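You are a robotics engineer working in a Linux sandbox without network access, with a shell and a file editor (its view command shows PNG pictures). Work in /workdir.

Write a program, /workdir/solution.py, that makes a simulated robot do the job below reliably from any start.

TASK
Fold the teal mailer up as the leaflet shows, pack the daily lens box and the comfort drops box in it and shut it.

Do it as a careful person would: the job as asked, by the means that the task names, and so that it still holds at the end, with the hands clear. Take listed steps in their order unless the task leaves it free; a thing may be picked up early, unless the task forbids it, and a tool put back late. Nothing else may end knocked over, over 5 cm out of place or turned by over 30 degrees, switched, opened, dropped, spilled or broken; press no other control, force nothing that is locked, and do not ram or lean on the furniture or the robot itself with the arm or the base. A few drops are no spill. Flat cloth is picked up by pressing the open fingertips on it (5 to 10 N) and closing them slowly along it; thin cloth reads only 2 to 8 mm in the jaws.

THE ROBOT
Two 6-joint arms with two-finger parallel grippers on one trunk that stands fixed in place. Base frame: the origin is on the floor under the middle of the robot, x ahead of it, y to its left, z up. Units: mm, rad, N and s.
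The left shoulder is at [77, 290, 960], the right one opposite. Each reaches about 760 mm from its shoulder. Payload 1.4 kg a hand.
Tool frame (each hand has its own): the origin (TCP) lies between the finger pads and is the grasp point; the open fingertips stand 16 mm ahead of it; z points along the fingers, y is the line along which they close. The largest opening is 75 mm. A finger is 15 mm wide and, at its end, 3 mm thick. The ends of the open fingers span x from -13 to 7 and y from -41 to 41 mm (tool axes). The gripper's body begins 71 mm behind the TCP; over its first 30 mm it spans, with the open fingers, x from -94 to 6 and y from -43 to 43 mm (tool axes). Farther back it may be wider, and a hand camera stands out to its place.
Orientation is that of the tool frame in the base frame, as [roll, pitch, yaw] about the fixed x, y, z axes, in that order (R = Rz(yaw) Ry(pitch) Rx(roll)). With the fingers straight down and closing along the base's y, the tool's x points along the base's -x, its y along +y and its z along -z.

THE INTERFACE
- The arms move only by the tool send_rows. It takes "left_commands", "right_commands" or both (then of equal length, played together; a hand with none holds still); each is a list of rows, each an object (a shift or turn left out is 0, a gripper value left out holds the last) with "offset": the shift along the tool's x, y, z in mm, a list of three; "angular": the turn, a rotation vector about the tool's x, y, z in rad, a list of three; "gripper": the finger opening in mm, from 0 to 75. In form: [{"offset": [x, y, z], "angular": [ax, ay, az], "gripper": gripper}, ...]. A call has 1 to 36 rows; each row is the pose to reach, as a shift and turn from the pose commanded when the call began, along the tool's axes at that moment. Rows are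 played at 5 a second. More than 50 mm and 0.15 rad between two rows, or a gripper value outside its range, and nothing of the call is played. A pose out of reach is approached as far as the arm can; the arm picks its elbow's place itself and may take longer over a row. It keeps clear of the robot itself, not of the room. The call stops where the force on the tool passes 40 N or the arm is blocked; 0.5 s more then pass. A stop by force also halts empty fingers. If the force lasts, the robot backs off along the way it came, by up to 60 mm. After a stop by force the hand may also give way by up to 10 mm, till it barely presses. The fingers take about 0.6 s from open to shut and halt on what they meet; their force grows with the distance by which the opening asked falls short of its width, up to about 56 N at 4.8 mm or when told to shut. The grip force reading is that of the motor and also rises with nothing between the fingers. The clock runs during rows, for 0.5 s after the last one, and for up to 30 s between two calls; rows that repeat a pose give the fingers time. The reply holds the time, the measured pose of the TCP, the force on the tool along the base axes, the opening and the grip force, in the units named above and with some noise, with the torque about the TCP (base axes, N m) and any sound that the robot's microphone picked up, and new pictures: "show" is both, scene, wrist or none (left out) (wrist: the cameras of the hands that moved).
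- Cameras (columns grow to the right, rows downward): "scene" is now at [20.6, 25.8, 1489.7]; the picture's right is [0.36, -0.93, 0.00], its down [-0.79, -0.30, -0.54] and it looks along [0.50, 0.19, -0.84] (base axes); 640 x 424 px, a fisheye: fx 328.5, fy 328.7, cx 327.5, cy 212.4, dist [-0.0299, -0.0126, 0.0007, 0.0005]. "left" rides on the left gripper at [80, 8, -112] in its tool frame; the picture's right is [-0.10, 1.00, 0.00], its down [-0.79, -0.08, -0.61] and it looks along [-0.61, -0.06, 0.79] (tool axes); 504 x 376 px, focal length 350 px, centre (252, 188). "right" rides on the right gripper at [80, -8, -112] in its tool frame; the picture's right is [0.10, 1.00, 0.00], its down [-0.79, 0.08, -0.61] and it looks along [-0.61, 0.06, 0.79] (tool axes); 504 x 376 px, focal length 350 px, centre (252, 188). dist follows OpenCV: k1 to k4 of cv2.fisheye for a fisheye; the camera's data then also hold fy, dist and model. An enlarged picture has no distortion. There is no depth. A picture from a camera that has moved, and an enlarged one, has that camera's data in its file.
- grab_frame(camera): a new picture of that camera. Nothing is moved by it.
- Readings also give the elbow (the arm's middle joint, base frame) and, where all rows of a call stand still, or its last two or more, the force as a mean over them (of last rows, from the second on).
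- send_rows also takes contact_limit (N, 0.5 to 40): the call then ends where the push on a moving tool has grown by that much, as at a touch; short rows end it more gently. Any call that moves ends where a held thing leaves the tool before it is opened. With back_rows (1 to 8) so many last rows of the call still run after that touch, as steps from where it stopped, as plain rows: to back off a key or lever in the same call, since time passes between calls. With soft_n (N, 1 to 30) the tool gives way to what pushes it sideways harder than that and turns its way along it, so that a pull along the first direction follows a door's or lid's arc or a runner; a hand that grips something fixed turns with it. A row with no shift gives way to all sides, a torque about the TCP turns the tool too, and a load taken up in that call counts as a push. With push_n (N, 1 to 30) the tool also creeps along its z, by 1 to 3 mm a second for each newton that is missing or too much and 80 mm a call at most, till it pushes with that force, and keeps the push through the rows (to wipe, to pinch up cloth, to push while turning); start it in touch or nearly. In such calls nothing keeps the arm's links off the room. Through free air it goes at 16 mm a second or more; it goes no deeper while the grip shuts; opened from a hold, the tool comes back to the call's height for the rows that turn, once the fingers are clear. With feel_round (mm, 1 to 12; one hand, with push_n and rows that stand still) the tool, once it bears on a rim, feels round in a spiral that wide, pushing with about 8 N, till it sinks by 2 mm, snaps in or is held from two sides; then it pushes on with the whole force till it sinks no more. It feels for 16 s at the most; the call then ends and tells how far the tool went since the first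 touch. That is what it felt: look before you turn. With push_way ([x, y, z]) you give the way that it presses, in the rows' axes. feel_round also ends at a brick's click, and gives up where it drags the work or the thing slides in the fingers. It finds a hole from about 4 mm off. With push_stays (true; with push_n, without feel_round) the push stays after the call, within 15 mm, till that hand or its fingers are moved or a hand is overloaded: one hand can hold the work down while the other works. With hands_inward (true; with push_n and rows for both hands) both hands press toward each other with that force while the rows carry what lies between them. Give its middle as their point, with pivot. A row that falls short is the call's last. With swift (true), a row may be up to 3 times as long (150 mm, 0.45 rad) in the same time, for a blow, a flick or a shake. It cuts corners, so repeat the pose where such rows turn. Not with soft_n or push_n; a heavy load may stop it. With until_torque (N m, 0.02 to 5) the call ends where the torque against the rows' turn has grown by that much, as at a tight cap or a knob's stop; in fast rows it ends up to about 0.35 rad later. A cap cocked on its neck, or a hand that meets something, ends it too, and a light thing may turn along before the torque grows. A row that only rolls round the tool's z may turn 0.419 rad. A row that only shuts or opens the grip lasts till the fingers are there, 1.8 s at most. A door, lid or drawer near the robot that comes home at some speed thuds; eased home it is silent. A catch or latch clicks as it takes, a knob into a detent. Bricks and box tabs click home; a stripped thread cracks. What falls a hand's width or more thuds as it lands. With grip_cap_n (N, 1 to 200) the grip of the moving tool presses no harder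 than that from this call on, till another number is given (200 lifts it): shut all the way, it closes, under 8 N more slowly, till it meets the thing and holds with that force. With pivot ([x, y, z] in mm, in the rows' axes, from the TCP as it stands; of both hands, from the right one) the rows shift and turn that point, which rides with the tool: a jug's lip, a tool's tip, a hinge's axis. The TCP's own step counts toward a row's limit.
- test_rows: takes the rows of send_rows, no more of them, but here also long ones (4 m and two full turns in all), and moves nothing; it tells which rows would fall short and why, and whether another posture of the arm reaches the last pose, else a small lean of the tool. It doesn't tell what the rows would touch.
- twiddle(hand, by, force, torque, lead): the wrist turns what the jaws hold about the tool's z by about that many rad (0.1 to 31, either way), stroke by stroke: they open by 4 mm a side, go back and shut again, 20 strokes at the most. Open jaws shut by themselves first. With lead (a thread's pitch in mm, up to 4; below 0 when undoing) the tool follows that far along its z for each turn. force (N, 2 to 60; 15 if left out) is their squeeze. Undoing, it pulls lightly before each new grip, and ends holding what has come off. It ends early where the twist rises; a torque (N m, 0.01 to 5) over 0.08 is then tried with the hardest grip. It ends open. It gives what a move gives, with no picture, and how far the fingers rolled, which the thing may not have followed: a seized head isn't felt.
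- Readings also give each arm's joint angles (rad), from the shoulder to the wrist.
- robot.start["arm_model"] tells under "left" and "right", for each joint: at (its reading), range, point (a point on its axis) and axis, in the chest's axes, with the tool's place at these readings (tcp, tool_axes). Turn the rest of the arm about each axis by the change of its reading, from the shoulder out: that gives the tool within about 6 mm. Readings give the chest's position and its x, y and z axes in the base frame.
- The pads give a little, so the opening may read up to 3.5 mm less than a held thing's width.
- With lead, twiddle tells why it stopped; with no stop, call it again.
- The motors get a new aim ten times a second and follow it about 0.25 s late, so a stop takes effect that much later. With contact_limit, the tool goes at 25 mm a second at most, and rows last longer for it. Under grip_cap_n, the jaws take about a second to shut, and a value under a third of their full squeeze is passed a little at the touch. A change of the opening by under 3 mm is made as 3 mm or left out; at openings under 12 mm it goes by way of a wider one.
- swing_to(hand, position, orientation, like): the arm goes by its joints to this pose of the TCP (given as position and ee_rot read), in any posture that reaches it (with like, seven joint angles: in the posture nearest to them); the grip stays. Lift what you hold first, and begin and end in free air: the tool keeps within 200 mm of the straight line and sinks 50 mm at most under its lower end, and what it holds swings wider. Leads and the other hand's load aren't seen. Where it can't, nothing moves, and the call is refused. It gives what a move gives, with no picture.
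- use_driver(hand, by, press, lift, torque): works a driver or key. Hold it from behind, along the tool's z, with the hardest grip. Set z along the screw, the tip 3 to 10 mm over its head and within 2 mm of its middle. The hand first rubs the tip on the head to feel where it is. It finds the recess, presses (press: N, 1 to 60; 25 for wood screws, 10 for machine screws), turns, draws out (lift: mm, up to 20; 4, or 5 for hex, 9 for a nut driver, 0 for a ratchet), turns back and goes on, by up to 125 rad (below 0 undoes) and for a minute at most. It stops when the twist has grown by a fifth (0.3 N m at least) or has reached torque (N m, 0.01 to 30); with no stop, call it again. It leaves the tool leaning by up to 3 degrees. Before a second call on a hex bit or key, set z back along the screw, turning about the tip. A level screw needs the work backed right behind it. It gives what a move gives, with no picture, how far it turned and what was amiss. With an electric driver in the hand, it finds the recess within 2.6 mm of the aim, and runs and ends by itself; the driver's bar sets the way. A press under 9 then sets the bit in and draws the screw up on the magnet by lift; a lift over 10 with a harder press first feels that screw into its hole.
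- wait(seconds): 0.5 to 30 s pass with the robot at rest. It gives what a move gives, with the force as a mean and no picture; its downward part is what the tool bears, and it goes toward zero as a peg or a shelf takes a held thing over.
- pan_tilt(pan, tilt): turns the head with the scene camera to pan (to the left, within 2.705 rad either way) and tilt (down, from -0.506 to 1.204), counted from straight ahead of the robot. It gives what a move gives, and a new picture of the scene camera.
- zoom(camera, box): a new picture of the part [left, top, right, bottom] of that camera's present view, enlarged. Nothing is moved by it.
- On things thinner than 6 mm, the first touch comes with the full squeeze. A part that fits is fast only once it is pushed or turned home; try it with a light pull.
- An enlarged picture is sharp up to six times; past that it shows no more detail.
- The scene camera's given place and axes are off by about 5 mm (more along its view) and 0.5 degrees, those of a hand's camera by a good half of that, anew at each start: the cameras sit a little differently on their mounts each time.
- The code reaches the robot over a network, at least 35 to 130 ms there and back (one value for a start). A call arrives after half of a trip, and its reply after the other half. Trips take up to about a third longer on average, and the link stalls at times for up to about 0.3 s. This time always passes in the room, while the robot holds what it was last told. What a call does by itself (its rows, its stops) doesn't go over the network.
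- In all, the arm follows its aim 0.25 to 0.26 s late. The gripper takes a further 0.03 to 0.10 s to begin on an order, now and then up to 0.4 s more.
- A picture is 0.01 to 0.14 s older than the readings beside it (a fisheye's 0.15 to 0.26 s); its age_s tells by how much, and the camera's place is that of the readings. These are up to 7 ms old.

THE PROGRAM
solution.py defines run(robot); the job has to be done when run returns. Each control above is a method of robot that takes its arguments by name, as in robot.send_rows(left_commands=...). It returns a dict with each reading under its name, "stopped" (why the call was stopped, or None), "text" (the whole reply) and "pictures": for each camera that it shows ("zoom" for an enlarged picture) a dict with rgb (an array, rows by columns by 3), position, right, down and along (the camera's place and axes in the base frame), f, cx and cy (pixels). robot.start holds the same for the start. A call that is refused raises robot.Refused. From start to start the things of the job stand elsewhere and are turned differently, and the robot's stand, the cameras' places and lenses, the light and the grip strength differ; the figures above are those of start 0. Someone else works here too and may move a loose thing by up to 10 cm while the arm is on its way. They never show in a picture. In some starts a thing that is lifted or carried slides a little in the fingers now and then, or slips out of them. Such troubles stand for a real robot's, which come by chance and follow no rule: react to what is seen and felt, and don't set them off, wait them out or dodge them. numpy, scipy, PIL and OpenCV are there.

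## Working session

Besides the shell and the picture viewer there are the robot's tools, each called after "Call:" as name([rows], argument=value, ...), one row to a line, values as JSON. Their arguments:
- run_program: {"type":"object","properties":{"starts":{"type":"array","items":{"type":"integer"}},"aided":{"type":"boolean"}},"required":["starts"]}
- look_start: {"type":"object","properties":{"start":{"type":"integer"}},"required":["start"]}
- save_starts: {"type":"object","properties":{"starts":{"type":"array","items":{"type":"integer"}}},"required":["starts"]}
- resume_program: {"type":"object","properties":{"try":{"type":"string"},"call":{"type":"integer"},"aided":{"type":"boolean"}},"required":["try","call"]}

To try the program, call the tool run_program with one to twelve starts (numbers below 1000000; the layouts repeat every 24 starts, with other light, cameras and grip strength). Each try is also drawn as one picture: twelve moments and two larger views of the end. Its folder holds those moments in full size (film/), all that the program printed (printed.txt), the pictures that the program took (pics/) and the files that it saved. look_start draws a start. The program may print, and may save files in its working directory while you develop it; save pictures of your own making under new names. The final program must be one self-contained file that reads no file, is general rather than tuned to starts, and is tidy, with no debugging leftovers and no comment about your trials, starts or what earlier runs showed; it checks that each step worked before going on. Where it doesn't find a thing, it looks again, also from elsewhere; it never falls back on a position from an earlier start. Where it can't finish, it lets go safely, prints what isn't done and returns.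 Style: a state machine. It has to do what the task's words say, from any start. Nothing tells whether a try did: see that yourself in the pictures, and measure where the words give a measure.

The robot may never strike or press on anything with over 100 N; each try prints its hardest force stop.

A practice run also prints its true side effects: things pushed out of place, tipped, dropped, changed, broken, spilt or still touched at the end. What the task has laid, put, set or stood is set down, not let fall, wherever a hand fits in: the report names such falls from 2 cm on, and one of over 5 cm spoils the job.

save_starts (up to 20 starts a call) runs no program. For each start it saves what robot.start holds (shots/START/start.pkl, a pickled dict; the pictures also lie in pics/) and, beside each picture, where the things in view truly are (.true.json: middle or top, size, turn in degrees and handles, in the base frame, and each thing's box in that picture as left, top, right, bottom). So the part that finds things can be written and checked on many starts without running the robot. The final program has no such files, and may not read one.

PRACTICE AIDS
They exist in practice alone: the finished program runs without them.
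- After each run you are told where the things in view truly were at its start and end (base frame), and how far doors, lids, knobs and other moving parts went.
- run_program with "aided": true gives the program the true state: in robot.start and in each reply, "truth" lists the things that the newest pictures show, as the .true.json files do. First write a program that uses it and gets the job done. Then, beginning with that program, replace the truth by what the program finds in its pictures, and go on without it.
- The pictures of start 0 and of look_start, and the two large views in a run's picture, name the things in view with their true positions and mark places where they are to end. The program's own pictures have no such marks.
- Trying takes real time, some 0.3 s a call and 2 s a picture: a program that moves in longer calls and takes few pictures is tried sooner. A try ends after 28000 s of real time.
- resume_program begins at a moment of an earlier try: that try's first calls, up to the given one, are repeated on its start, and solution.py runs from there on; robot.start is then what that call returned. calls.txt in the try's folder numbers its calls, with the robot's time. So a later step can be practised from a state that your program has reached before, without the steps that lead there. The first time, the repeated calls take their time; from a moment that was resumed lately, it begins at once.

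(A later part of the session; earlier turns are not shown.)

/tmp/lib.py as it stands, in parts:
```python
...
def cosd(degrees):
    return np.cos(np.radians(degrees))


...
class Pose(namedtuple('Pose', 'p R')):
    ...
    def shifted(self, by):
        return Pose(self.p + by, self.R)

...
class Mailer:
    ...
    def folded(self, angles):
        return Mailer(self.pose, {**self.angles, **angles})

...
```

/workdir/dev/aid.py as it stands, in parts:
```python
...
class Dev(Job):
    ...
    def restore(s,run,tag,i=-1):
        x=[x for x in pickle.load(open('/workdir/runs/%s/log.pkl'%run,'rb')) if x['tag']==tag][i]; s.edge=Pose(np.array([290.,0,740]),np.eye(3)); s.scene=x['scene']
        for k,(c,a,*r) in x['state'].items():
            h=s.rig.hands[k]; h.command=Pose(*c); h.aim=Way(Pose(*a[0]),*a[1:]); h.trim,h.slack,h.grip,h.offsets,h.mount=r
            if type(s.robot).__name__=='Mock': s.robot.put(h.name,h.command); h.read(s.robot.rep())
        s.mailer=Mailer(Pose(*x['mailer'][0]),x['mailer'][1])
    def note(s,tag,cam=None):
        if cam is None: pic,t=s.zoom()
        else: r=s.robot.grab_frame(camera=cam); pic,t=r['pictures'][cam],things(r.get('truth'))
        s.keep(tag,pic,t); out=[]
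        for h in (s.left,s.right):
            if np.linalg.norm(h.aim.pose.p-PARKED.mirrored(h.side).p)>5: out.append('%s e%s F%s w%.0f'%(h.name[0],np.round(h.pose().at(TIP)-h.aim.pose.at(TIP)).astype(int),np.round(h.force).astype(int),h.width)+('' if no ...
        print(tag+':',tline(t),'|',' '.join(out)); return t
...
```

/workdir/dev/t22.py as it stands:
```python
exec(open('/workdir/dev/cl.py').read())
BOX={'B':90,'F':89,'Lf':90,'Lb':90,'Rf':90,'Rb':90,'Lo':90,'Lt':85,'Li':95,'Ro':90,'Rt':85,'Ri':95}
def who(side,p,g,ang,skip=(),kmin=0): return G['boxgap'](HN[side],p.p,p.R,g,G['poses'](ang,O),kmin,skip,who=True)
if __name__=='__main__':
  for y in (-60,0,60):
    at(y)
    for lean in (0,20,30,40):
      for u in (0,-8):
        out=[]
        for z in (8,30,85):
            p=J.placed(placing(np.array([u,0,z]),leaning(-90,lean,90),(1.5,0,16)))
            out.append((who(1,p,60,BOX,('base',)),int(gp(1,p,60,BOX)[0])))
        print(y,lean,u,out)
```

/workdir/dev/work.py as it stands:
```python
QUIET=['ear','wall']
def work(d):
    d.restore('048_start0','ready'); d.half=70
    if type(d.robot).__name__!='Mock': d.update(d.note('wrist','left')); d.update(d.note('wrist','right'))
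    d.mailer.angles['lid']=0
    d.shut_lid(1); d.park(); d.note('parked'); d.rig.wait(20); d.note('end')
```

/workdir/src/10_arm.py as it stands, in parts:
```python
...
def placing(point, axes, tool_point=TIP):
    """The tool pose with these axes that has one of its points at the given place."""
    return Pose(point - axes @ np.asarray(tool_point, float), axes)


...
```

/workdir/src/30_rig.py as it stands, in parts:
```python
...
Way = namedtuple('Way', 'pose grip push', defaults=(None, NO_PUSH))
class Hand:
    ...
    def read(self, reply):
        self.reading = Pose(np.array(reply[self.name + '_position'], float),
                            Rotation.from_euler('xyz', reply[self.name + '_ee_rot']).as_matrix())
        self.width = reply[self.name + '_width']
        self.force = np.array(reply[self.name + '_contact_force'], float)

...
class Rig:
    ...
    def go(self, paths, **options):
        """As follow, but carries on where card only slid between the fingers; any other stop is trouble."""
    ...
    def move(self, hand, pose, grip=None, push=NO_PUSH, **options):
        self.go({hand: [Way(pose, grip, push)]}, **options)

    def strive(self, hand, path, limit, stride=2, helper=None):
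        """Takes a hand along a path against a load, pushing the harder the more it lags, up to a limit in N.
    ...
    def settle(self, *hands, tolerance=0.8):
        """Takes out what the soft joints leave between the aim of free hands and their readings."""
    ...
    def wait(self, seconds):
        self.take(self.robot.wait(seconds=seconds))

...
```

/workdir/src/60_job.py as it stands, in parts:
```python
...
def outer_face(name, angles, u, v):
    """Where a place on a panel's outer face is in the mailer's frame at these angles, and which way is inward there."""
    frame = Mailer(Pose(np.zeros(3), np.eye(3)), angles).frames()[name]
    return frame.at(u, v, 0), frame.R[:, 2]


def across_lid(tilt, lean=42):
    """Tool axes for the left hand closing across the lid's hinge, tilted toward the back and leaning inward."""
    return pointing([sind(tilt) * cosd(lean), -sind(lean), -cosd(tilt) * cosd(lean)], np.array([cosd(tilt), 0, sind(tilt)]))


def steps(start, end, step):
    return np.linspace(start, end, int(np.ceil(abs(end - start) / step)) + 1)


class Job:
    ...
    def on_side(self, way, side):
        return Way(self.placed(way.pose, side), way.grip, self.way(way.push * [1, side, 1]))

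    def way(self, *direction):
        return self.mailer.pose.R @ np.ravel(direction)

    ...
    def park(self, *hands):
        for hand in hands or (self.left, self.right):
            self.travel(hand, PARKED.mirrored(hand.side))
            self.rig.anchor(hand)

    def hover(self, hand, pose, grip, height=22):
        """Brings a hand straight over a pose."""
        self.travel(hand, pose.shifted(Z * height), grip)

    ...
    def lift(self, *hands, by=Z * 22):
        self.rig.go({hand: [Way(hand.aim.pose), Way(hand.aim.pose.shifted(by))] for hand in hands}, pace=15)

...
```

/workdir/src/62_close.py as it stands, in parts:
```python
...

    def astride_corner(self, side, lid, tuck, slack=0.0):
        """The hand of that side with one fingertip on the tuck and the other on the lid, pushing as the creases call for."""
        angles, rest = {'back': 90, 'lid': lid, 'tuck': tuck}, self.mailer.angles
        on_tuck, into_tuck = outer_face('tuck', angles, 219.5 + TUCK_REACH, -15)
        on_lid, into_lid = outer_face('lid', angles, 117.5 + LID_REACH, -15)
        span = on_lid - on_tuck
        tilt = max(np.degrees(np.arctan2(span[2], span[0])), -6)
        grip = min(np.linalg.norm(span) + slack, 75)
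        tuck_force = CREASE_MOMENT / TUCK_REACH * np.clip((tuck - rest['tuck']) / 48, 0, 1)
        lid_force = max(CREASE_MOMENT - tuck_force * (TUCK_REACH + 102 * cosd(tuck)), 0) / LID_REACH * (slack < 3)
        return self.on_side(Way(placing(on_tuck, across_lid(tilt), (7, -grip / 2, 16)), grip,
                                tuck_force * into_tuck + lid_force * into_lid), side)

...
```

```bash
cd /workdir; cat src/60_job.py; cat dev/aid.py; cat dev/mk.sh
```

```text
# ---------------------------------------------------------------- the job

OVERHANG = 28.0     # how far the flat front wall is to stand out over the table's edge
DRAG_GAIN = 1.12    # dragged card lags behind the fingertips
CREASE_MOMENT = 270.0   # N mm at which the lid's and the tuck's creases yield
TUCK_REACH, LID_REACH = 36.0, 80.0      # how far from their creases tuck and lid are pushed

# How the left hand leans (toward, tilt, camera) while it pushes an ear to 0, 40, 80, 115 and 150 degrees.
EAR_LEANS = {'back': ([-89, -88, -55, -42, -34], [57, 58, 62, 62, 60], [153, 161, 182, 184, 178]),
             'front': ([-76, -76, -88, -92, -94], [50, 50, 48, 48, 47], [72, 64, 72, 87, 95])}
# The same for a wing, from -30 degrees on.
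WING_LEANS = ([-91, -75, -62, -43, -22, -17], [68, 72, 71, 66, 62, 62], [162, 160, 160, 160, 160, 160])

Product = namedtuple('Product', 'name size side')
LENS = Product('daily lens box', (108, 52, 20), 1)
DROPS = Product('comfort drops box', (90, 45, 19), -1)


def back_way(angle):
    """Along the back wall from its crease, and square to its inner face, in the mailer's frame."""
    return X * cosd(angle) + Z * sind(angle), Z * cosd(angle) - X * sind(angle)


def front_way(angle):
    """Along the front wall from its crease, and square to its inner face, in the mailer's frame."""
    return Z * sind(angle) - X * cosd(angle), Z * cosd(angle) + X * sind(angle)


def outer_face(name, angles, u, v):
    """Where a place on a panel's outer face is in the mailer's frame at these angles, and which way is inward there."""
    frame = Mailer(Pose(np.zeros(3), np.eye(3)), angles).frames()[name]
    return frame.at(u, v, 0), frame.R[:, 2]


def across_lid(tilt, lean=42):
    """Tool axes for the left hand closing across the lid's hinge, tilted toward the back and leaning inward."""
    return pointing([sind(tilt) * cosd(lean), -sind(lean), -cosd(tilt) * cosd(lean)], np.array([cosd(tilt), 0, sind(tilt)]))


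def steps(start, end, step):
    return np.linspace(start, end, int(np.ceil(abs(end - start) / step)) + 1)


class Job:
    def __init__(self, robot):
        self.rig = Rig(robot)
        self.left, self.right = self.rig.left, self.rig.right
        self.mailer = self.edge = None
        self.around = []

    # ------------------------------------------------------------ moves that many steps share

    def placed(self, pose, side=1):
        """A pose given in the mailer's frame for its left half, taken to that side in the room."""
        return self.mailer.pose.then(pose.mirrored(side))

    def on_side(self, way, side):
        return Way(self.placed(way.pose, side), way.grip, self.way(way.push * [1, side, 1]))

    def way(self, *direction):
        return self.mailer.pose.R @ np.ravel(direction)

    def travel(self, hand, pose, grip=None):
        self.rig.travel(hand, pose, self.mailer.blocks() + self.around, grip)

    def park(self, *hands):
        for hand in hands or (self.left, self.right):
            self.travel(hand, PARKED.mirrored(hand.side))
            self.rig.anchor(hand)

    def hover(self, hand, pose, grip, height=22):
        """Brings a hand straight over a pose."""
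        self.travel(hand, pose.shifted(Z * height), grip)

    def press(self, poses, newtons):
        """Sets hovering hands {hand: pose} down and presses."""
        self.rig.go({hand: [Way(pose.shifted(Z * 5))] for hand, pose in poses.items()}, pace=12)
        self.rig.settle(*poses, tolerance=1.5)
        self.rig.go({hand: [Way(pose), Way(pose, push=-Z * newtons / 2), Way(pose, push=-Z * newtons)]
                     for hand, pose in poses.items()}, pace=4, hold=1)

    def lift(self, *hands, by=Z * 22):
        self.rig.go({hand: [Way(hand.aim.pose), Way(hand.aim.pose.shifted(by))] for hand in hands}, pace=15)

    def hold_down(self, hand, pose, grip, newtons):
        self.hover(hand, pose, grip)
        self.press({hand: pose}, newtons)

    # ------------------------------------------------------------ placing the blank

    def drag(self, goal):
        """Slides the blank toward a pose with a fingertip on each side wall."""
        spots = {hand: placing(np.array([0, 120, CARD]), leaning(0, 0, 180)) for hand in (self.left, self.right)}
        poses = {hand: self.placed(spot, hand.side) for hand, spot in spots.items()}
        for hand, pose in poses.items():
            self.hover(hand, pose, 0)
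        self.press(poses, 8)
        stages = [self.mailer.pose.toward(goal, share) for share in np.linspace(0, DRAG_GAIN, 5)[1:]]
        pull = 3 * unit(goal.p - self.mailer.pose.p) - Z * 8
        self.rig.go({hand: [Way(stage.then(spot.mirrored(hand.side)), push=pull) for stage in stages]
                     for hand, spot in spots.items()}, pace=8, hold=1)
        self.lift(*spots)
        self.mailer = Mailer(goal, self.mailer.angles)

    def bring_to_edge(self):
        goal = self.edge.shifted(self.edge.R[:, 0] * (116 - OVERHANG))
        for _ in range(5):
            self.look()
            off, skew = goal.local(self.mailer.pose.p), goal.gap(self.mailer.pose)[1]
            if abs(off[0]) < 2.5 and abs(off[1]) < 10 and skew < 0.03:
                return
            self.drag(goal)
        raise Trouble('the blank would not come to the table\'s edge')

    # ------------------------------------------------------------ back wall

    def under_lid(self, angle):
        """The left hand with its lower finger under the lid, which lies in line with the back wall."""
        along, inward = back_way(angle)
        axes, grip = pointing([0.18, -1, -0.3], -inward), np.interp(angle, [45, 105], [75, 30])
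        return Way(self.placed(placing([54, 54, CARD / 2] + 120 * along - inward * CARD / 2, axes, (7, grip / 2, 16))), grip)

    def raise_back_wall(self):
        """Tips the blank over the table's edge to get a finger under the lid, then swings lid and back wall up."""
        rig, left, right = self.rig, self.left, self.right
        tipper = self.placed(touching(np.array([-109, 25, CARD]), leaning(-90, 11, 90), -Z), -1)
        under = self.under_lid(7).pose
        outside = under.shifted(self.way(-18, 100, 6))
        self.hover(left, outside, 75, 30)
        self.hover(right, tipper, 0)
        rig.move(right, tipper.shifted(Z * 4), pace=10)
        rig.settle(right)
        rig.move(right, tipper.shifted(-Z * 4), push=-Z * 3, pace=2, hold=1)
        self.note('tipped')
        rig.go({left: [Way(outside), Way(under)]}, pace=20)
        self.note('under')
        self.lift(right, by=Z * 28)
        self.look()
        self.hold_down(right, self.placed(touching(np.array([-12, 8, CARD]), leaning(-25, 36, 72), -Z), -1), 0, 15)
        self.note('pressed')
        rig.go({left: [self.under_lid(angle) for angle in steps(7, 105, 5)]}, hold=3)
        self.note('rolled')
        rig.go({left: [self.under_lid(angle) for angle in steps(105, 36, 5)]})
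        self.note('back')
        rig.move(left, left.aim.pose.shifted(self.way(-18, 110, 25)))
        self.lift(right, by=self.way(-15, 0, 20))
        self.mailer = self.mailer.folded({'back': 48})
        self.park()

    def behind_lid(self, angle):
        along, inward = back_way(angle)
        spot = [54, 55, CARD / 2] + np.interp(angle, [45, 100], [115, 145]) * along - inward * CARD / 2
        return self.placed(touching(spot, leaning(-88, 62, -178), inward))

    def crease_back_wall(self):
        """Folds the back wall far over, so that it springs back to about upright."""
        rig, left, right = self.rig, self.left, self.right
        self.hold_down(right, self.placed(placing(np.array([0, 185, CARD]), leaning(-100, 29, -100)), -1), 75, 16)
        start = self.mailer.angles['back'] - 18
        self.travel(left, self.behind_lid(start).shifted(self.way(0, 100, 0)), 0)
        rig.move(left, self.behind_lid(start), pace=25)
        self.note('behind')
        rig.go({left: [Way(self.behind_lid(angle)) for angle in steps(start, 147, 5)]})
        self.note('over')
        rig.wait(12)
        rig.go({left: [Way(self.behind_lid(angle)) for angle in steps(147, 68, 5)]})
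        self.note('sprung')
        rig.move(left, left.aim.pose.shifted(self.way(10, 100, 30)))
        self.lift(right)
        self.mailer = self.mailer.folded({'back': 81})
        self.park()

    # ------------------------------------------------------------ front wall

    def outside_front(self, angle, push=0.0):
        """The right hand astride the front wall, its near finger against the wall's outer face."""
        tilt, lean, grip, depth = (np.interp(angle, [30, 60, 90, 120, 145], row) for row in (
            [30, 28, 20, 15, 10], [25, 30, 34, 36, 36], [75, 75, 50, 30, 30], [18, 18, 14, 10, 9]))
        along, inward = front_way(angle)
        down = X * sind(tilt) - Z * cosd(tilt)
        axes = pointing(down * cosd(lean) + Y * sind(lean), cross(Y, down))
        rim = [-54, -22, CARD / 2] + 62 * along - inward * CARD / 2
        tip = rim + depth * (down if angle < 90 - tilt else -along)
        return Way(self.placed(placing(tip, axes, (7, grip / 2, 16))), grip, self.way(inward * push))

    def crease_front_wall(self):
        """Hooks the overhanging front wall and folds it far over, so that it springs back to about upright."""
        rig, left, right = self.rig, self.left, self.right
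        self.hold_down(left, self.placed(touching(np.array([17, 36, CARD]), leaning(-110, 39, 75), -Z)), 0, 25)
        hooked = self.outside_front(0).pose
        beside = hooked.shifted(self.way(-14, 0, 2))
        self.hover(right, beside, 75, 35)
        rig.go({right: [Way(beside), Way(hooked)]}, pace=8)
        self.note('hooked')
        rig.go({left: [left.aim._replace(push=self.way(-3, 0, -25))],
                right: [self.outside_front(angle, min(angle / 6, 4)) for angle in steps(0, 50, 5)]})
        rig.strive(right, [self.outside_front(angle, 5) for angle in steps(55, 140, 5)], 13)
        self.note('140')
        rig.strive(right, [self.outside_front(angle)._replace(push=self.way(2, 0, -9)) for angle in steps(143, 150, 3)], 18)
        self.note('over')
        rig.wait(8)
        rig.ease(right, [self.outside_front(angle) for angle in steps(150, 140, 4)])
        rig.go({right: [self.outside_front(angle) for angle in steps(135, 75, 5)]})
        self.note('sprung')
        self.lift(right, by=self.way(-10, -10, 45))
        self.lift(left, by=self.way(0, 25, 25))
        self.mailer = self.mailer.folded({'front': 90})
        self.park()

    # ------------------------------------------------------------ ears

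    def behind_ear(self, wall, side, angle, push=0.0):
        """The hand of that side with its fingertips against the outer face of an ear, low down."""
        axes = leaning(*(np.interp(angle, [0, 40, 80, 115, 150], row) for row in EAR_LEANS[wall]))
        end = 1 if wall == 'back' else -1
        spot, inward = outer_face((wall + ' ear', 1), {(wall + ' ear', 1): max(angle, 0), wall: 82 if end > 0 else 87}, 69.5 * end + 1.5, 119)
        spot = spot + min(angle, 0) * np.array([-0.75 * end, 0, 0]) - Y * np.interp(angle, [-25, 0], [10, 0])
        return self.on_side(Way(touching(spot, axes, inward), 0, inward * push), side)

    def astride_front(self, side, angle):
        """The hand of that side with the front wall between its fingers."""
        frame = Mailer(Pose(np.zeros(3), np.eye(3)), {'front': angle}).frames()['front']
        return self.placed(frame.then(placing(np.array([-80, 42, CARD / 2]), pointing([cosd(32), -sind(32), 0], Z))), side)

    def pinch_front(self, hand):
        astride = self.astride_front(hand.side, min(self.mailer.angles['front'], 88))
        self.travel(hand, astride.shifted(Z * 58), 36)
        self.rig.move(hand, astride.shifted(Z * 2), pace=15)
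        self.rig.settle(hand)
        self.rig.set_grip(hand, 0)

    def bear_down(self, hand):
        """Sets the pinched mailer down with its front wall upright, and presses it on the table."""
        upright = self.astride_front(hand.side, 87)
        self.rig.go({hand: [Way(upright.shifted(Z * 3)), *(Way(upright, push=-Z * newtons) for newtons in (0, 10, 20))]}, pace=12)
        self.mailer = self.mailer.folded({'front': 87})

    def let_go_front(self, hand):
        self.rig.go({hand: [Way(hand.aim.pose)]})
        self.rig.set_grip(hand, 30)
        self.lift(hand, by=Z * 58)

    def crease_ears(self, side):
        """Folds both ears of a side far in, so that they spring back to about square."""
        rig, worker, holder = self.rig, self.rig.hands[side], self.rig.hands[-side]
        self.pinch_front(holder)
        self.bear_down(holder)
        self.look()
        for wall in ('back', 'front'):
            first = min(self.mailer.angles[wall + ' ear', side], 0) - 25
            start = self.behind_ear(wall, side, first).pose
            self.travel(worker, start.shifted(self.way(0, 25 * side, 12)), 0)
            rig.move(worker, start, pace=15)
            self.note('behind')
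            rig.go({worker: [self.behind_ear(wall, side, angle, np.clip(angle / 10, 0, 1.5)) for angle in steps(first, 20, 8)]})
            rig.strive(worker, [self.behind_ear(wall, side, angle, 2) for angle in steps(28, 152, 8)], 7, stride=3)
            self.note('over')
            rig.wait(6)
            rig.ease(worker, [self.behind_ear(wall, side, angle) for angle in steps(150, 60, 8)])
            self.lift(worker, by=self.way(-8, 25 * side, 25))
            self.mailer = self.mailer.folded({(wall + ' ear', side): 85})
            self.note('sprung')
        self.let_go_front(holder)
        self.park()

    # ------------------------------------------------------------ side walls

    def astride_side(self, side, u, z, lean=43):
        """The hand of that side with the ears or the whole wall of that side between its fingers."""
        return self.placed(placing(np.array([u, 85, z]), pointing([sind(lean), 0, -cosd(lean)], Y), (7, 0, 16)), side)

    def clamp_ears(self, hand):
        """Takes both ears of a side in one grip and draws them down on the base, which sets both walls upright."""
        rig, side = self.rig, hand.side
        swing = 0.45 * max(92 - self.mailer.angles['back'], 0)
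        self.travel(hand, self.astride_side(side, -5, 80), 40)
        rig.move(hand, self.astride_side(side, 8 + swing, 26), pace=15)
        rig.settle(hand)
        rig.set_grip(hand, 0, grip_cap_n=12)
        low = self.astride_side(side, 8, CARD)
        rig.go({hand: [Way(low.shifted(Z * 4), push=-Z * 4), Way(low, push=-Z * 9), Way(low, push=-Z * 14)]}, pace=6, hold=1)
        rig.set_grip(hand, 0, grip_cap_n=200)

    def let_go_ears(self, hand):
        self.rig.go({hand: [Way(hand.aim.pose.shifted(Z * 2))]})
        self.rig.set_grip(hand, 24)
        self.lift(hand, by=self.way(-20, 0, 75))

    def rolling_side(self, side, fold, push=0.0):
        """The hand of that side on a side wall whose three creases are folded by so many degrees in all."""
        inward_lean, forward_lean, u = (np.interp(fold, [20, 50, 90, 120, 200, 250], row) for row in (
            [58, 52, 22, 0, 0, 0], [0, 0, 20, 35, 35, 43], [-30, -30, -22, -14, -12, 12]))
        axes = pointing([np.tan(np.radians(forward_lean)), -np.tan(np.radians(inward_lean)), -1], Y)
        over = max(fold - 90, 0)
        top = min(0.8 * over, 88)
        angles = {('outer', 1): min(fold, 90), ('top', 1): top, ('inner', 1): over - top}
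        ramp = 103 - inward_lean
        if fold < ramp:
            rim, inward = outer_face(('inner', 1), angles, u, 218)
            spot = rim - 22 * (Y * cosd(ramp) + Z * sind(ramp))
        else:
            spot, inward = outer_face(('inner', 1), angles, u, np.interp(fold, [50, 100, 150, 195, 245], [196, 196, 180, 180, 203]))
        grip = np.interp(fold, [115, 165], [0, 44]) if fold < 180 else np.interp(fold, [180, 225, 270], [106, 96, 93]) - spot[1]
        tip = (np.interp(fold, [90, 150], [1.5, 7]), -grip / 2 - np.interp(fold, [150, 210], [2.5, 0]), 16)
        return self.on_side(Way(placing(spot, axes, tip), grip, inward * push), side)

    def get_under_side(self, side, first):
        """Lifts the pinched mailer to get a fingertip under the flat side wall, and sets it down again."""
        rig, worker, holder = self.rig, self.rig.hands[side], self.rig.hands[-side]
        under = self.rolling_side(side, 20).pose
        outside = under.shifted(self.way(0, 40 * side, 8))
        self.hover(worker, outside, 0)
        raised = self.astride_front(-side, 72).shifted(Z * 85) if first else holder.aim.pose.shifted(Z * 50)
        rig.go({holder: [Way(holder.aim.pose), Way(raised)]}, pace=15)
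        rig.go({worker: [Way(outside), Way(under)]}, pace=12)
        self.note('under')
        self.bear_down(holder)

    def seat_tabs(self, hand):
        """Squeezes a rolled wall until its tabs are over their slots, then leans the gripper's body on its top."""
        rig, side = self.rig, hand.side
        for z in (14, 12, 10):
            rig.move(hand, self.astride_side(side, 16, z), 30, pace=4)
            rig.set_grip(hand, 0)
            rig.wait(1)
            self.note('shut')
            if hand.width < 11:
                break
        rig.clicks = 0
        rig.set_grip(hand, 0, grip_cap_n=10)
        rig.go({hand: [Way(self.astride_side(side, 18, 17, 47)), Way(self.astride_side(side, 21, 21, 52))]}, pace=2, hold=1)
        for z in steps(20, 8, 1.2):
            if rig.clicks >= 2 or hand.force[2] > 31:
                break
            rig.move(hand, self.astride_side(side, 21, z, 52), push=-Z * 8, hold=2)
        self.note('pressed')
        rig.move(hand, self.astride_side(side, 21, 20, 52))
        rig.set_grip(hand, 30, grip_cap_n=200)
        return rig.clicks >= 2

    def roll_side_wall(self, side, first):
        """Raises a side wall, rolls its inner half over the ears and squeezes its tabs into their slots."""
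        rig, worker, holder = self.rig, self.rig.hands[side], self.rig.hands[-side]
        self.pinch_front(holder)
        self.get_under_side(side, first)
        self.look()
        rig.strive(worker, [self.rolling_side(side, fold, 2) for fold in steps(20, 90, 5)], 6, stride=4)
        self.note('90')
        rig.strive(worker, [self.rolling_side(side, fold, 5) for fold in steps(96, 180, 7)], 14)
        self.note('180')
        if first:
            self.let_go_front(holder)
            self.look()
            self.clamp_ears(holder)
            self.look()
        rig.strive(worker, [self.rolling_side(side, fold)._replace(push=-Z * 6) for fold in steps(187, 215, 7)], 14)
        self.note('215')
        rig.ease(worker, [self.rolling_side(side, fold) for fold in steps(222, 250, 7)])
        self.note('250')
        print(self.seat_tabs(worker))
        self.lift(worker, by=self.way(-45, 0, 65))
        self.mailer = self.mailer.folded({(name, side): 90 for name in ('outer', 'top', 'inner')})
        (self.let_go_ears if first else self.let_go_front)(holder)
        self.park()
# ======== dev harness
import pickle, traceback, json
np.set_printoptions(precision=1, suppress=True, linewidth=200)
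CAL0={-1:([-8.1,-13.0,6.0,-23.8,-14.4,30.2],[-3.5,2.2,2.3,-6.9,-3.1,0.4]),1:([14.7,-6.8,2.9,-30.1,40.4,42.7],[0.7,0.1,-0.7,-3.7,-3.6,-1.8])}
def tname(n):
    n=n[12:]
    for w,s in (('left ',1),('right ',-1)):
        if n.startswith(w): return ({'outer wall':'outer','inner wall':'inner','wall top':'top','lid wing':'wing'}.get(n[len(w):],n[len(w):]),s)
    return {'front wall':'front','back wall':'back','tuck flap':'tuck'}.get(n,n)
def short(k): return k if isinstance(k,str) else 'LR'[k[1]<0]+''.join(w[0] for w in k[0].split())
def things(t): return (t.get('things',[]) if isinstance(t,dict) else t) or []
def pix(c,P):
    d=np.asarray(P,float)-c['position']; x,y,z=d@c['right'],d@c['down'],d@c['along']
    if c.get('model')=='fisheye':
        r=np.hypot(x,y)+1e-9; t=np.arctan2(r,z); k=c['dist']; td=t*(1+k[0]*t**2+k[1]*t**4+k[2]*t**6+k[3]*t**8)
        return np.array([c['cx']+c['f']*td*x/r,c['cy']+c['fy']*td*y/r])
    return np.array([c['cx']+c['f']*x/z,c['cy']+c['f']*y/z])
def tpose(truth):
    t=[t for t in truth if t['name']=='teal mailer']
    if not t: return None,None
    t=t[0]; return Pose(np.array([*t['centre'][:2],740.]),turn(Z,(t['yaw']+180)%180-90)),t
PRODS=[]; DIGITS=0; QUIET=[]
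def tline(truth):
    p,t=tpose(truth); s='' if t is None else 'M(%d,%d,%d) y%d t%d '%(*t['centre'],(t['yaw']+180)%180-90,t['tilt'])
    return s+' '.join(sorted('%s=%.*f'%(short(tname(t['name'])),DIGITS,t['now']) for t in truth if 'now' in t and abs(t['now'])>1.5 and not any(w in t['name'] for w in QUIET)))+''.join(' %s(%d,%d,%d) y%d t%d'%(t['name'][:5],*t['centre'],t['yaw'],t['tilt']) for t in truth if t['name'][:5] in PRODS)
class Dev(Job):
    def __init__(s,robot):
        Job.__init__(s,robot); s.shots=[]; s.robot=robot; s.scene=None; s.log=[]
    def setup(s,anchor=True):
        for side,(q,m) in CAL0.items():
            h=s.rig.hands[side]; h.offsets=np.array(q)/1000; h.mount=np.array(m); h.forget()
            if anchor: s.rig.anchor(h)
        s.edge=Pose(np.array([290.,0,740]),np.eye(3))
        s.scene=s.rig.take(s.robot.pan_tilt(pan=-0.1,tilt=1.15))['pictures']['scene']
    def zoom(s,half=None):
        half=half or getattr(s,'half',95)
        c=np.array([420,0,790.]) if s.mailer is None else s.mailer.pose.at(20,0,50); x,y=pix(s.scene,c)
        r=s.robot.zoom(camera='scene',box=[x-half*4/3,y-half,x+half*4/3,y+half]); return r['pictures']['zoom'],things(r.get('truth'))
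    def keep(s,tag,pic,truth):
        s.shots.append((tag,pic['rgb'])); s.log.append(dict(tag=tag,pic=pic,truth=truth,hands={k:(h.pose(),h.width) for k,h in s.rig.hands.items()},
        state={k:(tuple(h.command),(tuple(h.aim.pose),h.aim.grip,h.aim.push),h.trim,h.slack,h.grip,h.offsets,h.mount) for k,h in s.rig.hands.items()},
        mailer=None if s.mailer is None else (tuple(s.mailer.pose),dict(s.mailer.angles)),clock=s.rig.reply.get('clock'),scene={k:v for k,v in s.scene.items() if k!='rgb'}))
    def restore(s,run,tag,i=-1):
        x=[x for x in pickle.load(open('/workdir/runs/%s/log.pkl'%run,'rb')) if x['tag']==tag][i]; s.edge=Pose(np.array([290.,0,740]),np.eye(3)); s.scene=x['scene']
        for k,(c,a,*r) in x['state'].items():
            h=s.rig.hands[k]; h.command=Pose(*c); h.aim=Way(Pose(*a[0]),*a[1:]); h.trim,h.slack,h.grip,h.offsets,h.mount=r
            if type(s.robot).__name__=='Mock': s.robot.put(h.name,h.command); h.read(s.robot.rep())
        s.mailer=Mailer(Pose(*x['mailer'][0]),x['mailer'][1])
    def note(s,tag,cam=None):
        if cam is None: pic,t=s.zoom()
        else: r=s.robot.grab_frame(camera=cam); pic,t=r['pictures'][cam],things(r.get('truth'))
        s.keep(tag,pic,t); out=[]
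        for h in (s.left,s.right):
            if np.linalg.norm(h.aim.pose.p-PARKED.mirrored(h.side).p)>5: out.append('%s e%s F%s w%.0f'%(h.name[0],np.round(h.pose().at(TIP)-h.aim.pose.at(TIP)).astype(int),np.round(h.force).astype(int),h.width)+('' if not h.aim.push.any() else ' P%s'%np.round(h.aim.push).astype(int)))
        print(tag+':',tline(t),'|',' '.join(out)); return t
    def update(s,t):
        p,m=tpose(t)
        if s.mailer is None: s.mailer=Mailer(p)
        s.mailer=Mailer(p or s.mailer.pose,{**s.mailer.angles,**{tname(x['name']):x['now'] for x in t if 'now' in x and x['name'].startswith('teal')}})
    def look(s):
        t=s.note('look'); s.update(t)
        if tpose(t)[0] is None: s.update(s.note('look','left'))
    def find(s,product):
        if type(s.robot).__name__=='Mock': c,yaw={1:((450,282),140),-1:((468,-362),-164)}[product.side]
        else:
            t=[t for t in things(s.robot.grab_frame(camera='scene').get('truth')) if t['name']==product.name][0]; c,yaw=t['centre'][:2],t['yaw']
        return Pose(np.array([*c,740.]),turn(Z,yaw-90))
    def sheet(s,cols=4,w=400):
        from PIL import Image
        sh=[x for x in s.shots if x[0]!='look' or x is s.shots[-1]][-16:]; hh=w*3//4; im=np.zeros((-(-len(sh)//cols)*hh,cols*w,3),np.uint8)
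        for i,(tag,x) in enumerate(sh):
            x=(255*(cv2.resize(x,(w,hh),interpolation=cv2.INTER_AREA)/255.)**0.75).astype(np.uint8); cv2.putText(x,tag,(5,20),0,0.6,(255,255,0),2)
            im[i//cols*hh:i//cols*hh+hh,i%cols*w:i%cols*w+w]=x
        Image.fromarray(im).save('sheet.png')
_take=Rig.take
def take(s,reply):
    t=[l[:150] for l in reply.get('text','').split('\n') if l.strip() and not l.startswith(('left_','right_','clock','chest','head pan','stopped','left joints','right joints')) and 'times; it has' not in l]
    if t: print('SOUND',t)
    if reply.get('stopped'): print('STOP',reply['stopped'][:70])
    return _take(s,reply)
Rig.take=take
def run(robot):
    d=Dev(robot)
    try: work(d)
    except Exception as e:
        print('ERR',[(f.name,f.lineno) for f in traceback.extract_tb(e.__traceback__)][1:],repr(e)[:500])
        if type(robot).__name__=='Mock': raise
        d.note('err')
    finally:
        if d.shots: d.sheet(); pickle.dump([dict(x,hands={k:(tuple(v[0]),v[1]) for k,v in x['hands'].items()}) for x in d.log],open('log.pkl','wb'))
#!/bin/bash
# usage: mk.sh  (work() on stdin)
cd /workdir; cat > dev/work.py; cat src/[0-8]*.py dev/aid.py dev/work.py > solution.py; python3 -m py_compile solution.py
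python3 dev/mock.py 2>&1 | tail -${1:-7}
```

```bash
cd /workdir; cat runs/049_start0/printed.txt | cut -c1-220; echo; tail -22 runs/048_start0/printed.txt | cut -c1-220; cat dev/work.py; cat dev/t31.py
```

```text
wrist: M(380,-10,741) y5 t0 Lw=84 Rw=85 tuck=54 | 
wrist: M(380,-10,741) y5 t0 Lw=84 Rw=85 tuck=54 | 
10,66: M(376,-10,741) y4 t0 Lw=84 Rw=85 lid=9 tuck=67 | l e[ 0  1 -1] F[ 6 -2  1] w74 P[-1  0 -1] r e[0 0 1] F[ 0  0 -2] w0 P[0 0 0]
17,82: M(376,-10,741) y4 t0 Lw=84 Rw=85 lid=14 tuck=87 | l e[3 1 0] F[-1  1  0] w75 P[ 0  0 -3] r e[0 0 0] F[-1  0  1] w0 P[ 0  0 -1]
19,94: M(376,-10,741) y4 t0 Lw=84 Rw=85 lid=9 tuck=104 | l e[ 1  0 -1] F[ 1 -1  0] w67 P[ 0 -1 -4] r e[0 1 2] F[1 0 0] w0 P[0 1 0]
22,98: M(368,-14,742) y3 t0 Lw=84 Rw=85 lid=12 tuck=113 | l e[ 0  0 -1] F[ 4 -2  1] w42 P[-1 -1 -4] r e[ 0 -1 -2] F[ 2  0 -1] w0 P[-1  0 -1]
48,108: M(360,-18,742) y2 t0 Lw=87 Rw=87 lid=32 tuck=136 | l e[ 3 -1  1] F[ 3 -1  0] w38 P[-1 -1 -2] r e[ 1  0 -1] F[-2  0  0] w0 P[0 0 0]
55,110: M(360,-16,741) y3 t0 Lw=88 Rw=88 lid=40 tuck=140 | l e[5 1 0] F[2 0 2] w38 P[-1  1 -1] r e[-2  0  0] F[ 0 -1  0] w0 P[-1  0 -1]
62,109: M(360,-15,741) y4 t0 Lw=88 Rw=88 lid=46 tuck=141 | l e[8 2 1] F[1 2 4] w38 P[-2  1 -1] r e[0 1 1] F[-2  0  0] w0 P[0 0 0]
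67,102: M(358,-16,741) y4 t0 Lw=88 Rw=88 lid=48 tuck=140 | l e[10  2  4] F[1 4 6] w39 P[-3  1 -1] r e[-1  0  0] F[ 1  0 -1] w0 P[-1 -1  0]
in: M(349,-22,742) y4 t0 Lw=88 Rw=88 lid=46 tuck=84 | l e[ 9 -5  6] F[3 2 8] w75 P[-1  0 -3] r e[0 0 1] F[-6  1  1] w0
SOUND ['stops so far: 1, the hardest at 41 N']
STOP stopped in row 1 (left hand): the force on the tool passed its limit a
ERR [('work', 1166), ('shut_lid', 1065), ('strive', 443), ('go', 427)] Trouble('a move was stopped: stopped in row 1 (left hand): the force on the tool passed its limit at 41 N (the readings are from after the stop); the
err: M(349,-25,741) y5 t0 Lw=88 Rw=88 lid=52 tuck=87 | l e[0 0 0] F[-1 -1  8] w75 r e[0 0 0] F[0 0 0] w0

20: M(381,-12,744) y5 t3 Lw=14 lid=-10 | l e[-10  -3  -1] F[ 3  3 -2] w0 P[-3 -1  1] r e[-4 -3 -2] F[-2 -3 34] w2 P[  0   0 -20]
over: M(384,-14,742) y3 t0 Lw=143 lid=-18 | l e[ 0  0 -1] F[-1  2  0] w0 P[ 5 -2 -3] r e[-2 -2 -2] F[-1 -2 32] w2 P[  0   0 -20]
sprung: M(384,-14,742) y3 t0 Lw=84 | l e[ 2 -2  2] F[ 3 -1 -2] w0 r e[-2 -2 -2] F[-1 -2 32] w2 P[  0   0 -20]
look: M(385,-12,741) y4 t0 Lw=84 | 
look: M(381,-10,743) y4 t1 Lw=84 lid=-14 | l e[-4  5 -4] F[ 0  0 26] w2 P[  0   0 -20]
20: M(380,-10,745) y5 t4 Lw=84 Rw=14 | l e[-5  4 -4] F[-2  2 28] w2 P[  0   0 -20] r e[-8  1  1] F[ 4 -3 -2] w0 P[-3  1  1]
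over: M(381,-10,742) y5 t0 Rw=144 lid=-18 | l e[-4  4 -4] F[-1  2 26] w2 P[  0   0 -20] r e[ 1  1 -1] F[-2 -2  2] w0 P[ 4  2 -3]
sprung: M(381,-10,742) y5 t1 Lw=84 Rw=85 | l e[-4  4 -4] F[-1  0 27] w2 P[  0   0 -20] r e[2 0 1] F[ 2  1 -3] w0
look: M(381,-10,742) y5 t1 Lw=84 Rw=85 | l e[-4  4 -4] F[-1  0 27] w2 P[  0   0 -20] r e[2 0 1] F[ 2  1 -3] w0
pinched: M(381,-10,742) y5 t1 Lw=84 Rw=85 lid=-13 | l e[-4  4 -4] F[ 0  1 26] w2 P[  0   0 -20] r e[ 0  0 -1] F[1 0 1] w2
bent: M(381,-10,741) y5 t0 Lw=84 Rw=85 lid=-20 tuck=99 | l e[-4  4 -4] F[-1  1 27] w2 P[  0   0 -20] r e[2 0 4] F[0 1 8] w2 P[ 0  0 -2]
up: M(381,-10,742) y5 t0 Lw=84 Rw=85 lid=7 tuck=60 | l e[-4  4 -4] F[-1  2 27] w2 P[  0   0 -20] r e[0 1 2] F[ 1 -1  2] w2 P[-1 -1 -2]
look: M(380,-10,741) y5 t0 Lw=84 Rw=85 | 
ready: M(380,-10,741) y5 t0 Lw=84 Rw=85 | 
10,95: M(378,-10,741) y4 t0 Lw=85 Rw=85 lid=26 tuck=72 | l e[0 0 1] F[-5  5  4] w40 P[ 1  0 -6] r e[1 0 0] F[ 0  0 -2] w0 P[0 0 0]
30,95: M(379,-12,741) y6 t0 Lw=88 Rw=88 lid=47 tuck=72 | l e[1 0 1] F[-3  2  3] w40 P[ 4  0 -6] r e[0 0 0] F[-1  0  0] w0 P[-1  0  0]
47,95: M(379,-12,741) y6 t0 Lw=88 Rw=88 lid=64 tuck=68 | l e[2 0 0] F[-5  4  3] w40 P[ 4  1 -4] r e[-1  0  1] F[-2  2  2] w0 P[-3 -1 -1]
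51,110: M(381,-13,745) y6 t4 Lw=89 Rw=89 lid=77 tuck=68 | l e[ 1  0 -1] F[-10  -1   2] w40 P[10  1 -3] r e[ 5  0 -3] F[6 2 1] w0 P[-6 -1 -1]
61,110: M(381,-13,741) y6 t0 Lw=89 Rw=89 lid=84 tuck=61 | l e[-1 -1 -3] F[-10   2   3] w40 P[ 7  1 -2] r e[ 3  0 -1] F[11  1 -2] w0 P[-8  0  0]
66,103: M(382,-14,741) y6 t0 Lw=89 Rw=89 lid=85 tuck=57 | l e[ 3 -2  3] F[-6  3  4] w40 P[ 5  1 -3] r e[ 3  0 -1] F[17  0 -1] w0 P[-9  0  0]
ERR [('work', 1171), ('tuck_in', 1051), ('go', 422), ('follow', 416), ('play', 389)] Trouble("a move would fall short: left hand would fall short: row 2, 3, 4, 5, 6 (row 2: the arm would meet the robot's body; short by 5
err: M(382,-14,741) y6 t0 Lw=89 Rw=89 lid=85 tuck=57 | l e[0 0 0] F[-6  3  4] w40 r e[0 0 0] F[17  0 -1] w0
QUIET=['ear','wall']
def work(d):
    d.restore('048_start0','ready'); d.half=70
    if type(d.robot).__name__!='Mock': d.update(d.note('wrist','left')); d.update(d.note('wrist','right'))
    d.mailer.angles['lid']=0
    d.shut_lid(1); d.park(); d.note('parked'); d.rig.wait(20); d.note('end')
exec(open('/workdir/dev/t22.py').read().split("if __name__")[0])
np.set_printoptions(precision=1)
for c in ((0,55,30),(-8,55,30),(10,68,30),(17,82,30),(19,94,24),(22,98,0),(48,108,0),(55,110,0),(62,109,0),(67,102,0),(68,38,42),(70,30,52),(72,28,75),(91,26,75)):
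    out=[]
    for y in (-55,0,55):
        at(y); J.mailer=J.mailer.folded({'tuck':55}); w=J.astride_corner(1,*c) if c[0]<68 else J.on_lid(1,*c); P=w.pose; q=G['ik']('left',P.p,P.R)
        if q is None: out.append('--'); continue
        m=np.minimum(q-JOINT_LOW,JOINT_HIGH-q); out.append('j%d %.2f'%(np.argmin(m)+1,m.min()))
        ang=dict(BOX,lid=c[0],T=c[1] if c[0]<68 else 92,Lw=88,Rw=88)
        if y==0: out.append(np.round(gp(1,P,w.grip,ang,J.behind_back_wall(-1).pose)[1:]).astype(int).tolist()); out+=[who(1,P,w.grip,ang,('lid','T')),round(w.grip),w.push,round(np.degrees(np.arctan2(P.R[2,1],P.R[0,1])))]
    print(c,out)
```

```bash
cd /workdir; python3 - <<'E'
s=open('src/62_close.py').read()
i=s.index("    def astride_corner(")
s=s[:i]+'''    def over_tuck(self, side, lid, tuck):
        """The hand of that side pressing straight down on the tuck, close to its crease."""
        spot, _ = outer_face('tuck', {'back': 90, 'lid': lid, 'tuck': tuck}, 219.5 + 17, -15)
        return self.on_side(Way(placing(spot, across_lid(-6), (7, -20, 16)), 40, -Z * np.interp(lid, [0, 12, 50], [0, 6, 3])), side)

    def astride_corner(self, side, lid, tuck, reach):
        """The hand of that side with one fingertip on the lid and the other on the tuck, so far from its crease."""
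        angles = {'back': 90, 'lid': lid, 'tuck': tuck}
        on_tuck, into_tuck = outer_face('tuck', angles, 219.5 + reach, -15)
        on_lid, into_lid = outer_face('lid', angles, 117.5 + LID_REACH, -15)
        span = on_lid - on_tuck
        tilt, grip = max(np.degrees(np.arctan2(span[2], span[0])), -6), np.linalg.norm(span)
        tuck_force = TUCK_MOMENT / reach
        lid_force = max(LID_MOMENT - tuck_force * (reach + 102 * cosd(tuck)), 0) / LID_REACH
        return self.on_side(Way(placing(on_tuck, across_lid(tilt), (7, -grip / 2, 16)), grip,
                                tuck_force * into_tuck + lid_force * into_lid), side)

    def on_lid(self, side, lid, tilt, grip):
        """The hand of that side with its far fingertip on the lid."""
        spot, inward = outer_face('lid', {'back': 90, 'lid': lid}, 117.5 + LID_REACH, -15)
        return self.on_side(Way(placing(spot, across_lid(tilt), (7, grip / 2, 16)), grip, 3.5 * inward), side)

    def shut_lid(self, side):
        """Swings the lid down with its tuck bent far enough to pass inside the front wall, and presses it home."""
        rig, worker = self.rig, self.rig.hands[side]
        lid, tuck = self.mailer.angles['lid'], self.mailer.angles['tuck']
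        start = self.over_tuck(side, lid, tuck).pose
        self.hover(worker, start, 40)
        rig.move(worker, start.shifted(Z * 5), pace=12)
        rig.settle(worker)
        for a, b in pairs([(lid, tuck), (lid + 12, 70), (30, 70), (48, 66)]):
            rig.strive(worker, [self.over_tuck(side, *corner) for corner in between(a, b, 4)], 10)
            self.note('%d,%d' % b[:2])
        for a, b in pairs([(48, 68, 18), (49, 85, 26), (50, 100, 33), (52, 114, 36), (60, 114, 36), (67, 106, 30)]):
            rig.strive(worker, [self.astride_corner(side, *corner) for corner in between(a, b, 4)], 10)
            self.note('%d,%d' % b[:2])
        rig.go({worker: [self.on_lid(side, *corner) for corner in ((68, 32, 38), (70, 18, 46), (72, 8, 54))]}, pace=4)
        self.note('in')
        rig.strive(worker, [self.on_lid(side, angle, 8, 54) for angle in steps(74, 92, 3)], 12)
        self.note('pressed')
        rig.wait(12)
        self.lift(worker, by=self.way(-5, 20 * side, 50))
        self.mailer = self.mailer.folded({'lid': 90, 'tuck': 90})
        self.note('shut')
'''
open('src/62_close.py','w').write(s)
s=open('src/60_job.py').read()
s=s.replace('''CREASE_MOMENT = 270.0   # N mm at which the lid's and the tuck's creases yield
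TUCK_REACH, LID_REACH = 36.0, 80.0      # how far from their creases tuck and lid are pushed
''','''LID_MOMENT, TUCK_MOMENT = 280.0, 120.0      # N mm at which these creases yield
LID_REACH = 80.0    # how far from its crease the lid is pushed
''')
s=s.replace('''

class Job:''','''

def pairs(items):
    return zip(items, items[1:])


def between(start, end, step):
    """Tuples of numbers from start to end, none of which changes by more than a step at a time."""
    return np.linspace(start, end, int(np.abs(np.subtract(end, start)).max() / step) + 2)


class Job:''')
open('src/60_job.py','w').write(s)
E
dev/mk.sh <<'E'
QUIET=['ear','wall']; DIGITS=1
def work(d):
    d.restore('048_start0','ready'); d.half=70
    d.mailer.angles['lid']=0
    d.shut_lid(1); d.park(); d.note('parked'); d.rig.wait(30); d.note('end')
E
```

```text
mock ok 107 calls 45 s; cpu 0.8
```

Call:
resume_program(try="048_start0", call=914, aided=true)

```text
start 0: the program ran to its end; ended at 943 s after 123 calls; force stops 0; side effects: none; picture: runs/050_start0/film.png
truly, at the start (base frame, mm): teal mailer middle [461.0, -58.0, 741.0], turned -86.0 degrees; daily lens box middle [450.0, 282.0, 750.0], turned 140.0 degrees; teal mailer inside top [465.0, -57.0, 743.0], turned -86.0 degrees; comfort drops box middle [468.0, -362.0, 749.0], turned -164.0 degrees; teal mailer left front ear middle [370.0, 45.0, 741.0], turned to -0.0 degrees (shut 90.0, open 0.0); teal mailer left inner wall middle [448.0, 131.0, 741.0], turned to 0.0 degrees (shut 90.0, open 0.0); teal mailer left wall top middle [450.0, 97.0, 741.0], turned to 0.0 degrees (shut 90.0, open 0.0); teal mailer left outer wall middle [453.0, 62.0, 741.0], turned to -0.0 degrees (shut 90.0, open 0.0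); teal mailer front wall middle [376.0, -63.0, 741.0], turned to 0.0 degrees (shut 90.0, open 0.0); teal mailer left back ear middle [537.0, 56.0, 741.0], turned to 0.0 degrees (shut 90.0, open 0.0); mailing box middle [617.0, -518.0, 770.0], turned 155.0 degrees; teal mailer back wall middle [546.0, -52.0, 741.0], turned to -0.0 degrees (shut 90.0, open 0.0); teal mailer right front ear middle [384.0, -172.0, 741.0], turned to -0.0 degrees (shut 90.0, open 0.0); teal mailer left lid wing middle [623.0, 53.0, 741.0], turned to 0.0 degrees (shut 90.0, open 0.0); teal mailer right inner wall middle [473.0, -246.0, 741.0], turned to 0.0 degrees (shut 90.0, open 0.0); teal mailer right outer wall middle [469.0, -177.0, 741.0], turned to -0.0 degrees (shut 90.0, open 0.0)
truly, at the end (base frame, mm): teal mailer middle [455.0, 29.0, 741.0], turned -102.0 degrees; daily lens box middle [445.0, 36.0, 753.0], turned 80.0 degrees; teal mailer inside top [459.0, 28.0, 743.0], turned -102.0 degrees; comfort drops box middle [441.0, 30.0, 772.0], turned -102.0 degrees; teal mailer left lid wing middle [478.0, 104.0, 835.0], turned to 86.8 degrees (shut 90.0, open 0.0); teal mailer left wall top middle [473.0, 112.0, 805.0], turned to 81.0 degrees (shut 90.0, open 0.0); teal mailer left outer wall middle [474.0, 115.0, 773.0], turned to 89.6 degrees (shut 90.0, open 0.0); teal mailer left inner wall middle [472.0, 108.0, 775.0], turned to 98.3 degrees (shut 90.0, open 0.0); mailing box middle [617.0, -518.0, 770.0], turned 155.0 degrees; teal mailer tuck flap middle [424.0, 35.0, 891.0], turned to 56.7 degrees (shut 90.0, open 0.0); teal mailer right lid wing middle [444.0, -49.0, 835.0], turned to 86.7 degrees (shut 90.0, open 0.0); orange t-shirt middle [652.0, 387.0, 768.0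], its own corners (two of the hem, then the upper outer ends) [[589.0, 405.0, 742.0], [618.0, 318.0, 742.0], [648.0, 291.0, 741.0], [608.0, 469.0, 741.0]], the middle of its top edge [752.0, 366.0, 742.0], 20% lying open; teal mailer right wall top middle [436.0, -54.0, 805.0], turned to 81.1 degrees (shut 90.0, open 0.0); teal mailer right outer wall middle [436.0, -58.0, 773.0], turned to 89.6 degrees (shut 90.0, open 0.0); teal mailer right front ear middle [407.0, -48.0, 772.0], turned to 89.5 degrees (shut 90.0, open 0.0); teal mailer front wall middle [402.0, 40.0, 773.0], turned to 89.5 degrees (shut 90.0, open 0.0)
truly, parts that move: teal mailer left front ear turns from 90 (shut) to 0 (open) degrees: -0 at the start, -0 to 89.5 on the way, 89.5 at the end; teal mailer left inner wall turns from 90 (shut) to 0 (open) degrees: 0 at the start, 0 to 98.3 on the way, 98.3 at the end; teal mailer left wall top turns from 90 (shut) to 0 (open) degrees: 0 at the start, 0 to 81.1 on the way, 81 at the end; teal mailer left outer wall turns from 90 (shut) to 0 (open) degrees: -0 at the start, -0 to 89.6 on the way, 89.6 at the end; teal mailer front wall turns from 90 (shut) to 0 (open) degrees: 0 at the start, 0 to 89.5 on the way, 89.5 at the end; teal mailer left back ear turns from 90 (shut) to 0 (open) degrees: 0 at the start, 0 to 0 on the way, 0 at the end; teal mailer back wall turns from 90 (shut) to 0 (open) degrees: -0 at the start, -0 to 91.2 on the way, 91.1 at the end; teal mailer right front ear turns from 90 (shut) to 0 (open) degrees: -0 at the start, -0 to 89.5 on the way, 89.5 at the end
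12,70: M(380,-10,741) y5 t0 Lw=84.4 Rw=85.1 lid=14.5 tuck=63.0 | l e[ 0  3 -1] F[-1  0  1] w40 P[ 1 -1 -5]
30,70: M(380,-10,741) y5 t0 Lw=86.7 Rw=86.7 lid=32.1 tuck=64.3 | l e[-2  2 -2] F[0 2 1] w40 P[ 0 -1 -3]
48,66: M(380,-10,741) y5 t0 Lw=88.0 Rw=88.0 lid=44.6 tuck=71.0 | l e[-3  2 -1] F[0 0 1] w40 P[ 1 -2 -3]
49,85: M(386,-8,741) y5 t0 Lw=88.2 Rw=88.2 lid=50.7 tuck=71.1 | l e[0 2 1] F[ 2 -2  2] w38 P[ 2 -2 -4]
50,100: M(395,-9,741) y7 t0 Lw=88.3 Rw=88.3 lid=55.2 tuck=72.8 | l e[0 2 1] F[-2  2  0] w38 P[ 4 -4 -6]
52,114: M(405,-6,741) y9 t0 Lw=88.4 Rw=88.4 lid=60.5 tuck=69.8 | l e[ 0  2 -1] F[-3  2  2] w35 P[ 5 -4 -5]
60,114: M(411,-7,741) y10 t0 Lw=88.6 Rw=88.6 lid=66.8 tuck=63.4 | l e[0 3 0] F[-1  1  0] w35 P[ 5 -4 -4]
67,106: M(413,-8,741) y11 t0 Lw=88.5 Rw=88.5 lid=65.6 tuck=63.4 | l e[-2  4 -1] F[-1  2  1] w35 P[ 6 -4 -6]
in: M(419,-7,741) y11 t0 Lw=88.5 Rw=88.5 lid=64.6 tuck=63.7 | l e[-10   5  -5] F[-3  2  2] w54 P[-1  0 -3]
pressed: M(432,-9,741) y13 t0 Lw=88.6 Rw=88.6 lid=68.0 tuck=72.5 | l e[1 1 1] F[-2  3  3] w54 P[ 3 -4 -6]
shut: M(432,-9,741) y13 t0 Lw=87.8 Rw=87.8 lid=39.9 tuck=56.7 | l e[-1 -1  2] F[ 0  0 -1] w54
parked: M(455,29,741) y-12 t0 Lw=86.8 Rw=86.7 tuck=56.7 | 
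end: M(455,29,741) y-12 t0 Lw=86.8 Rw=86.7 tuck=56.7 |
```

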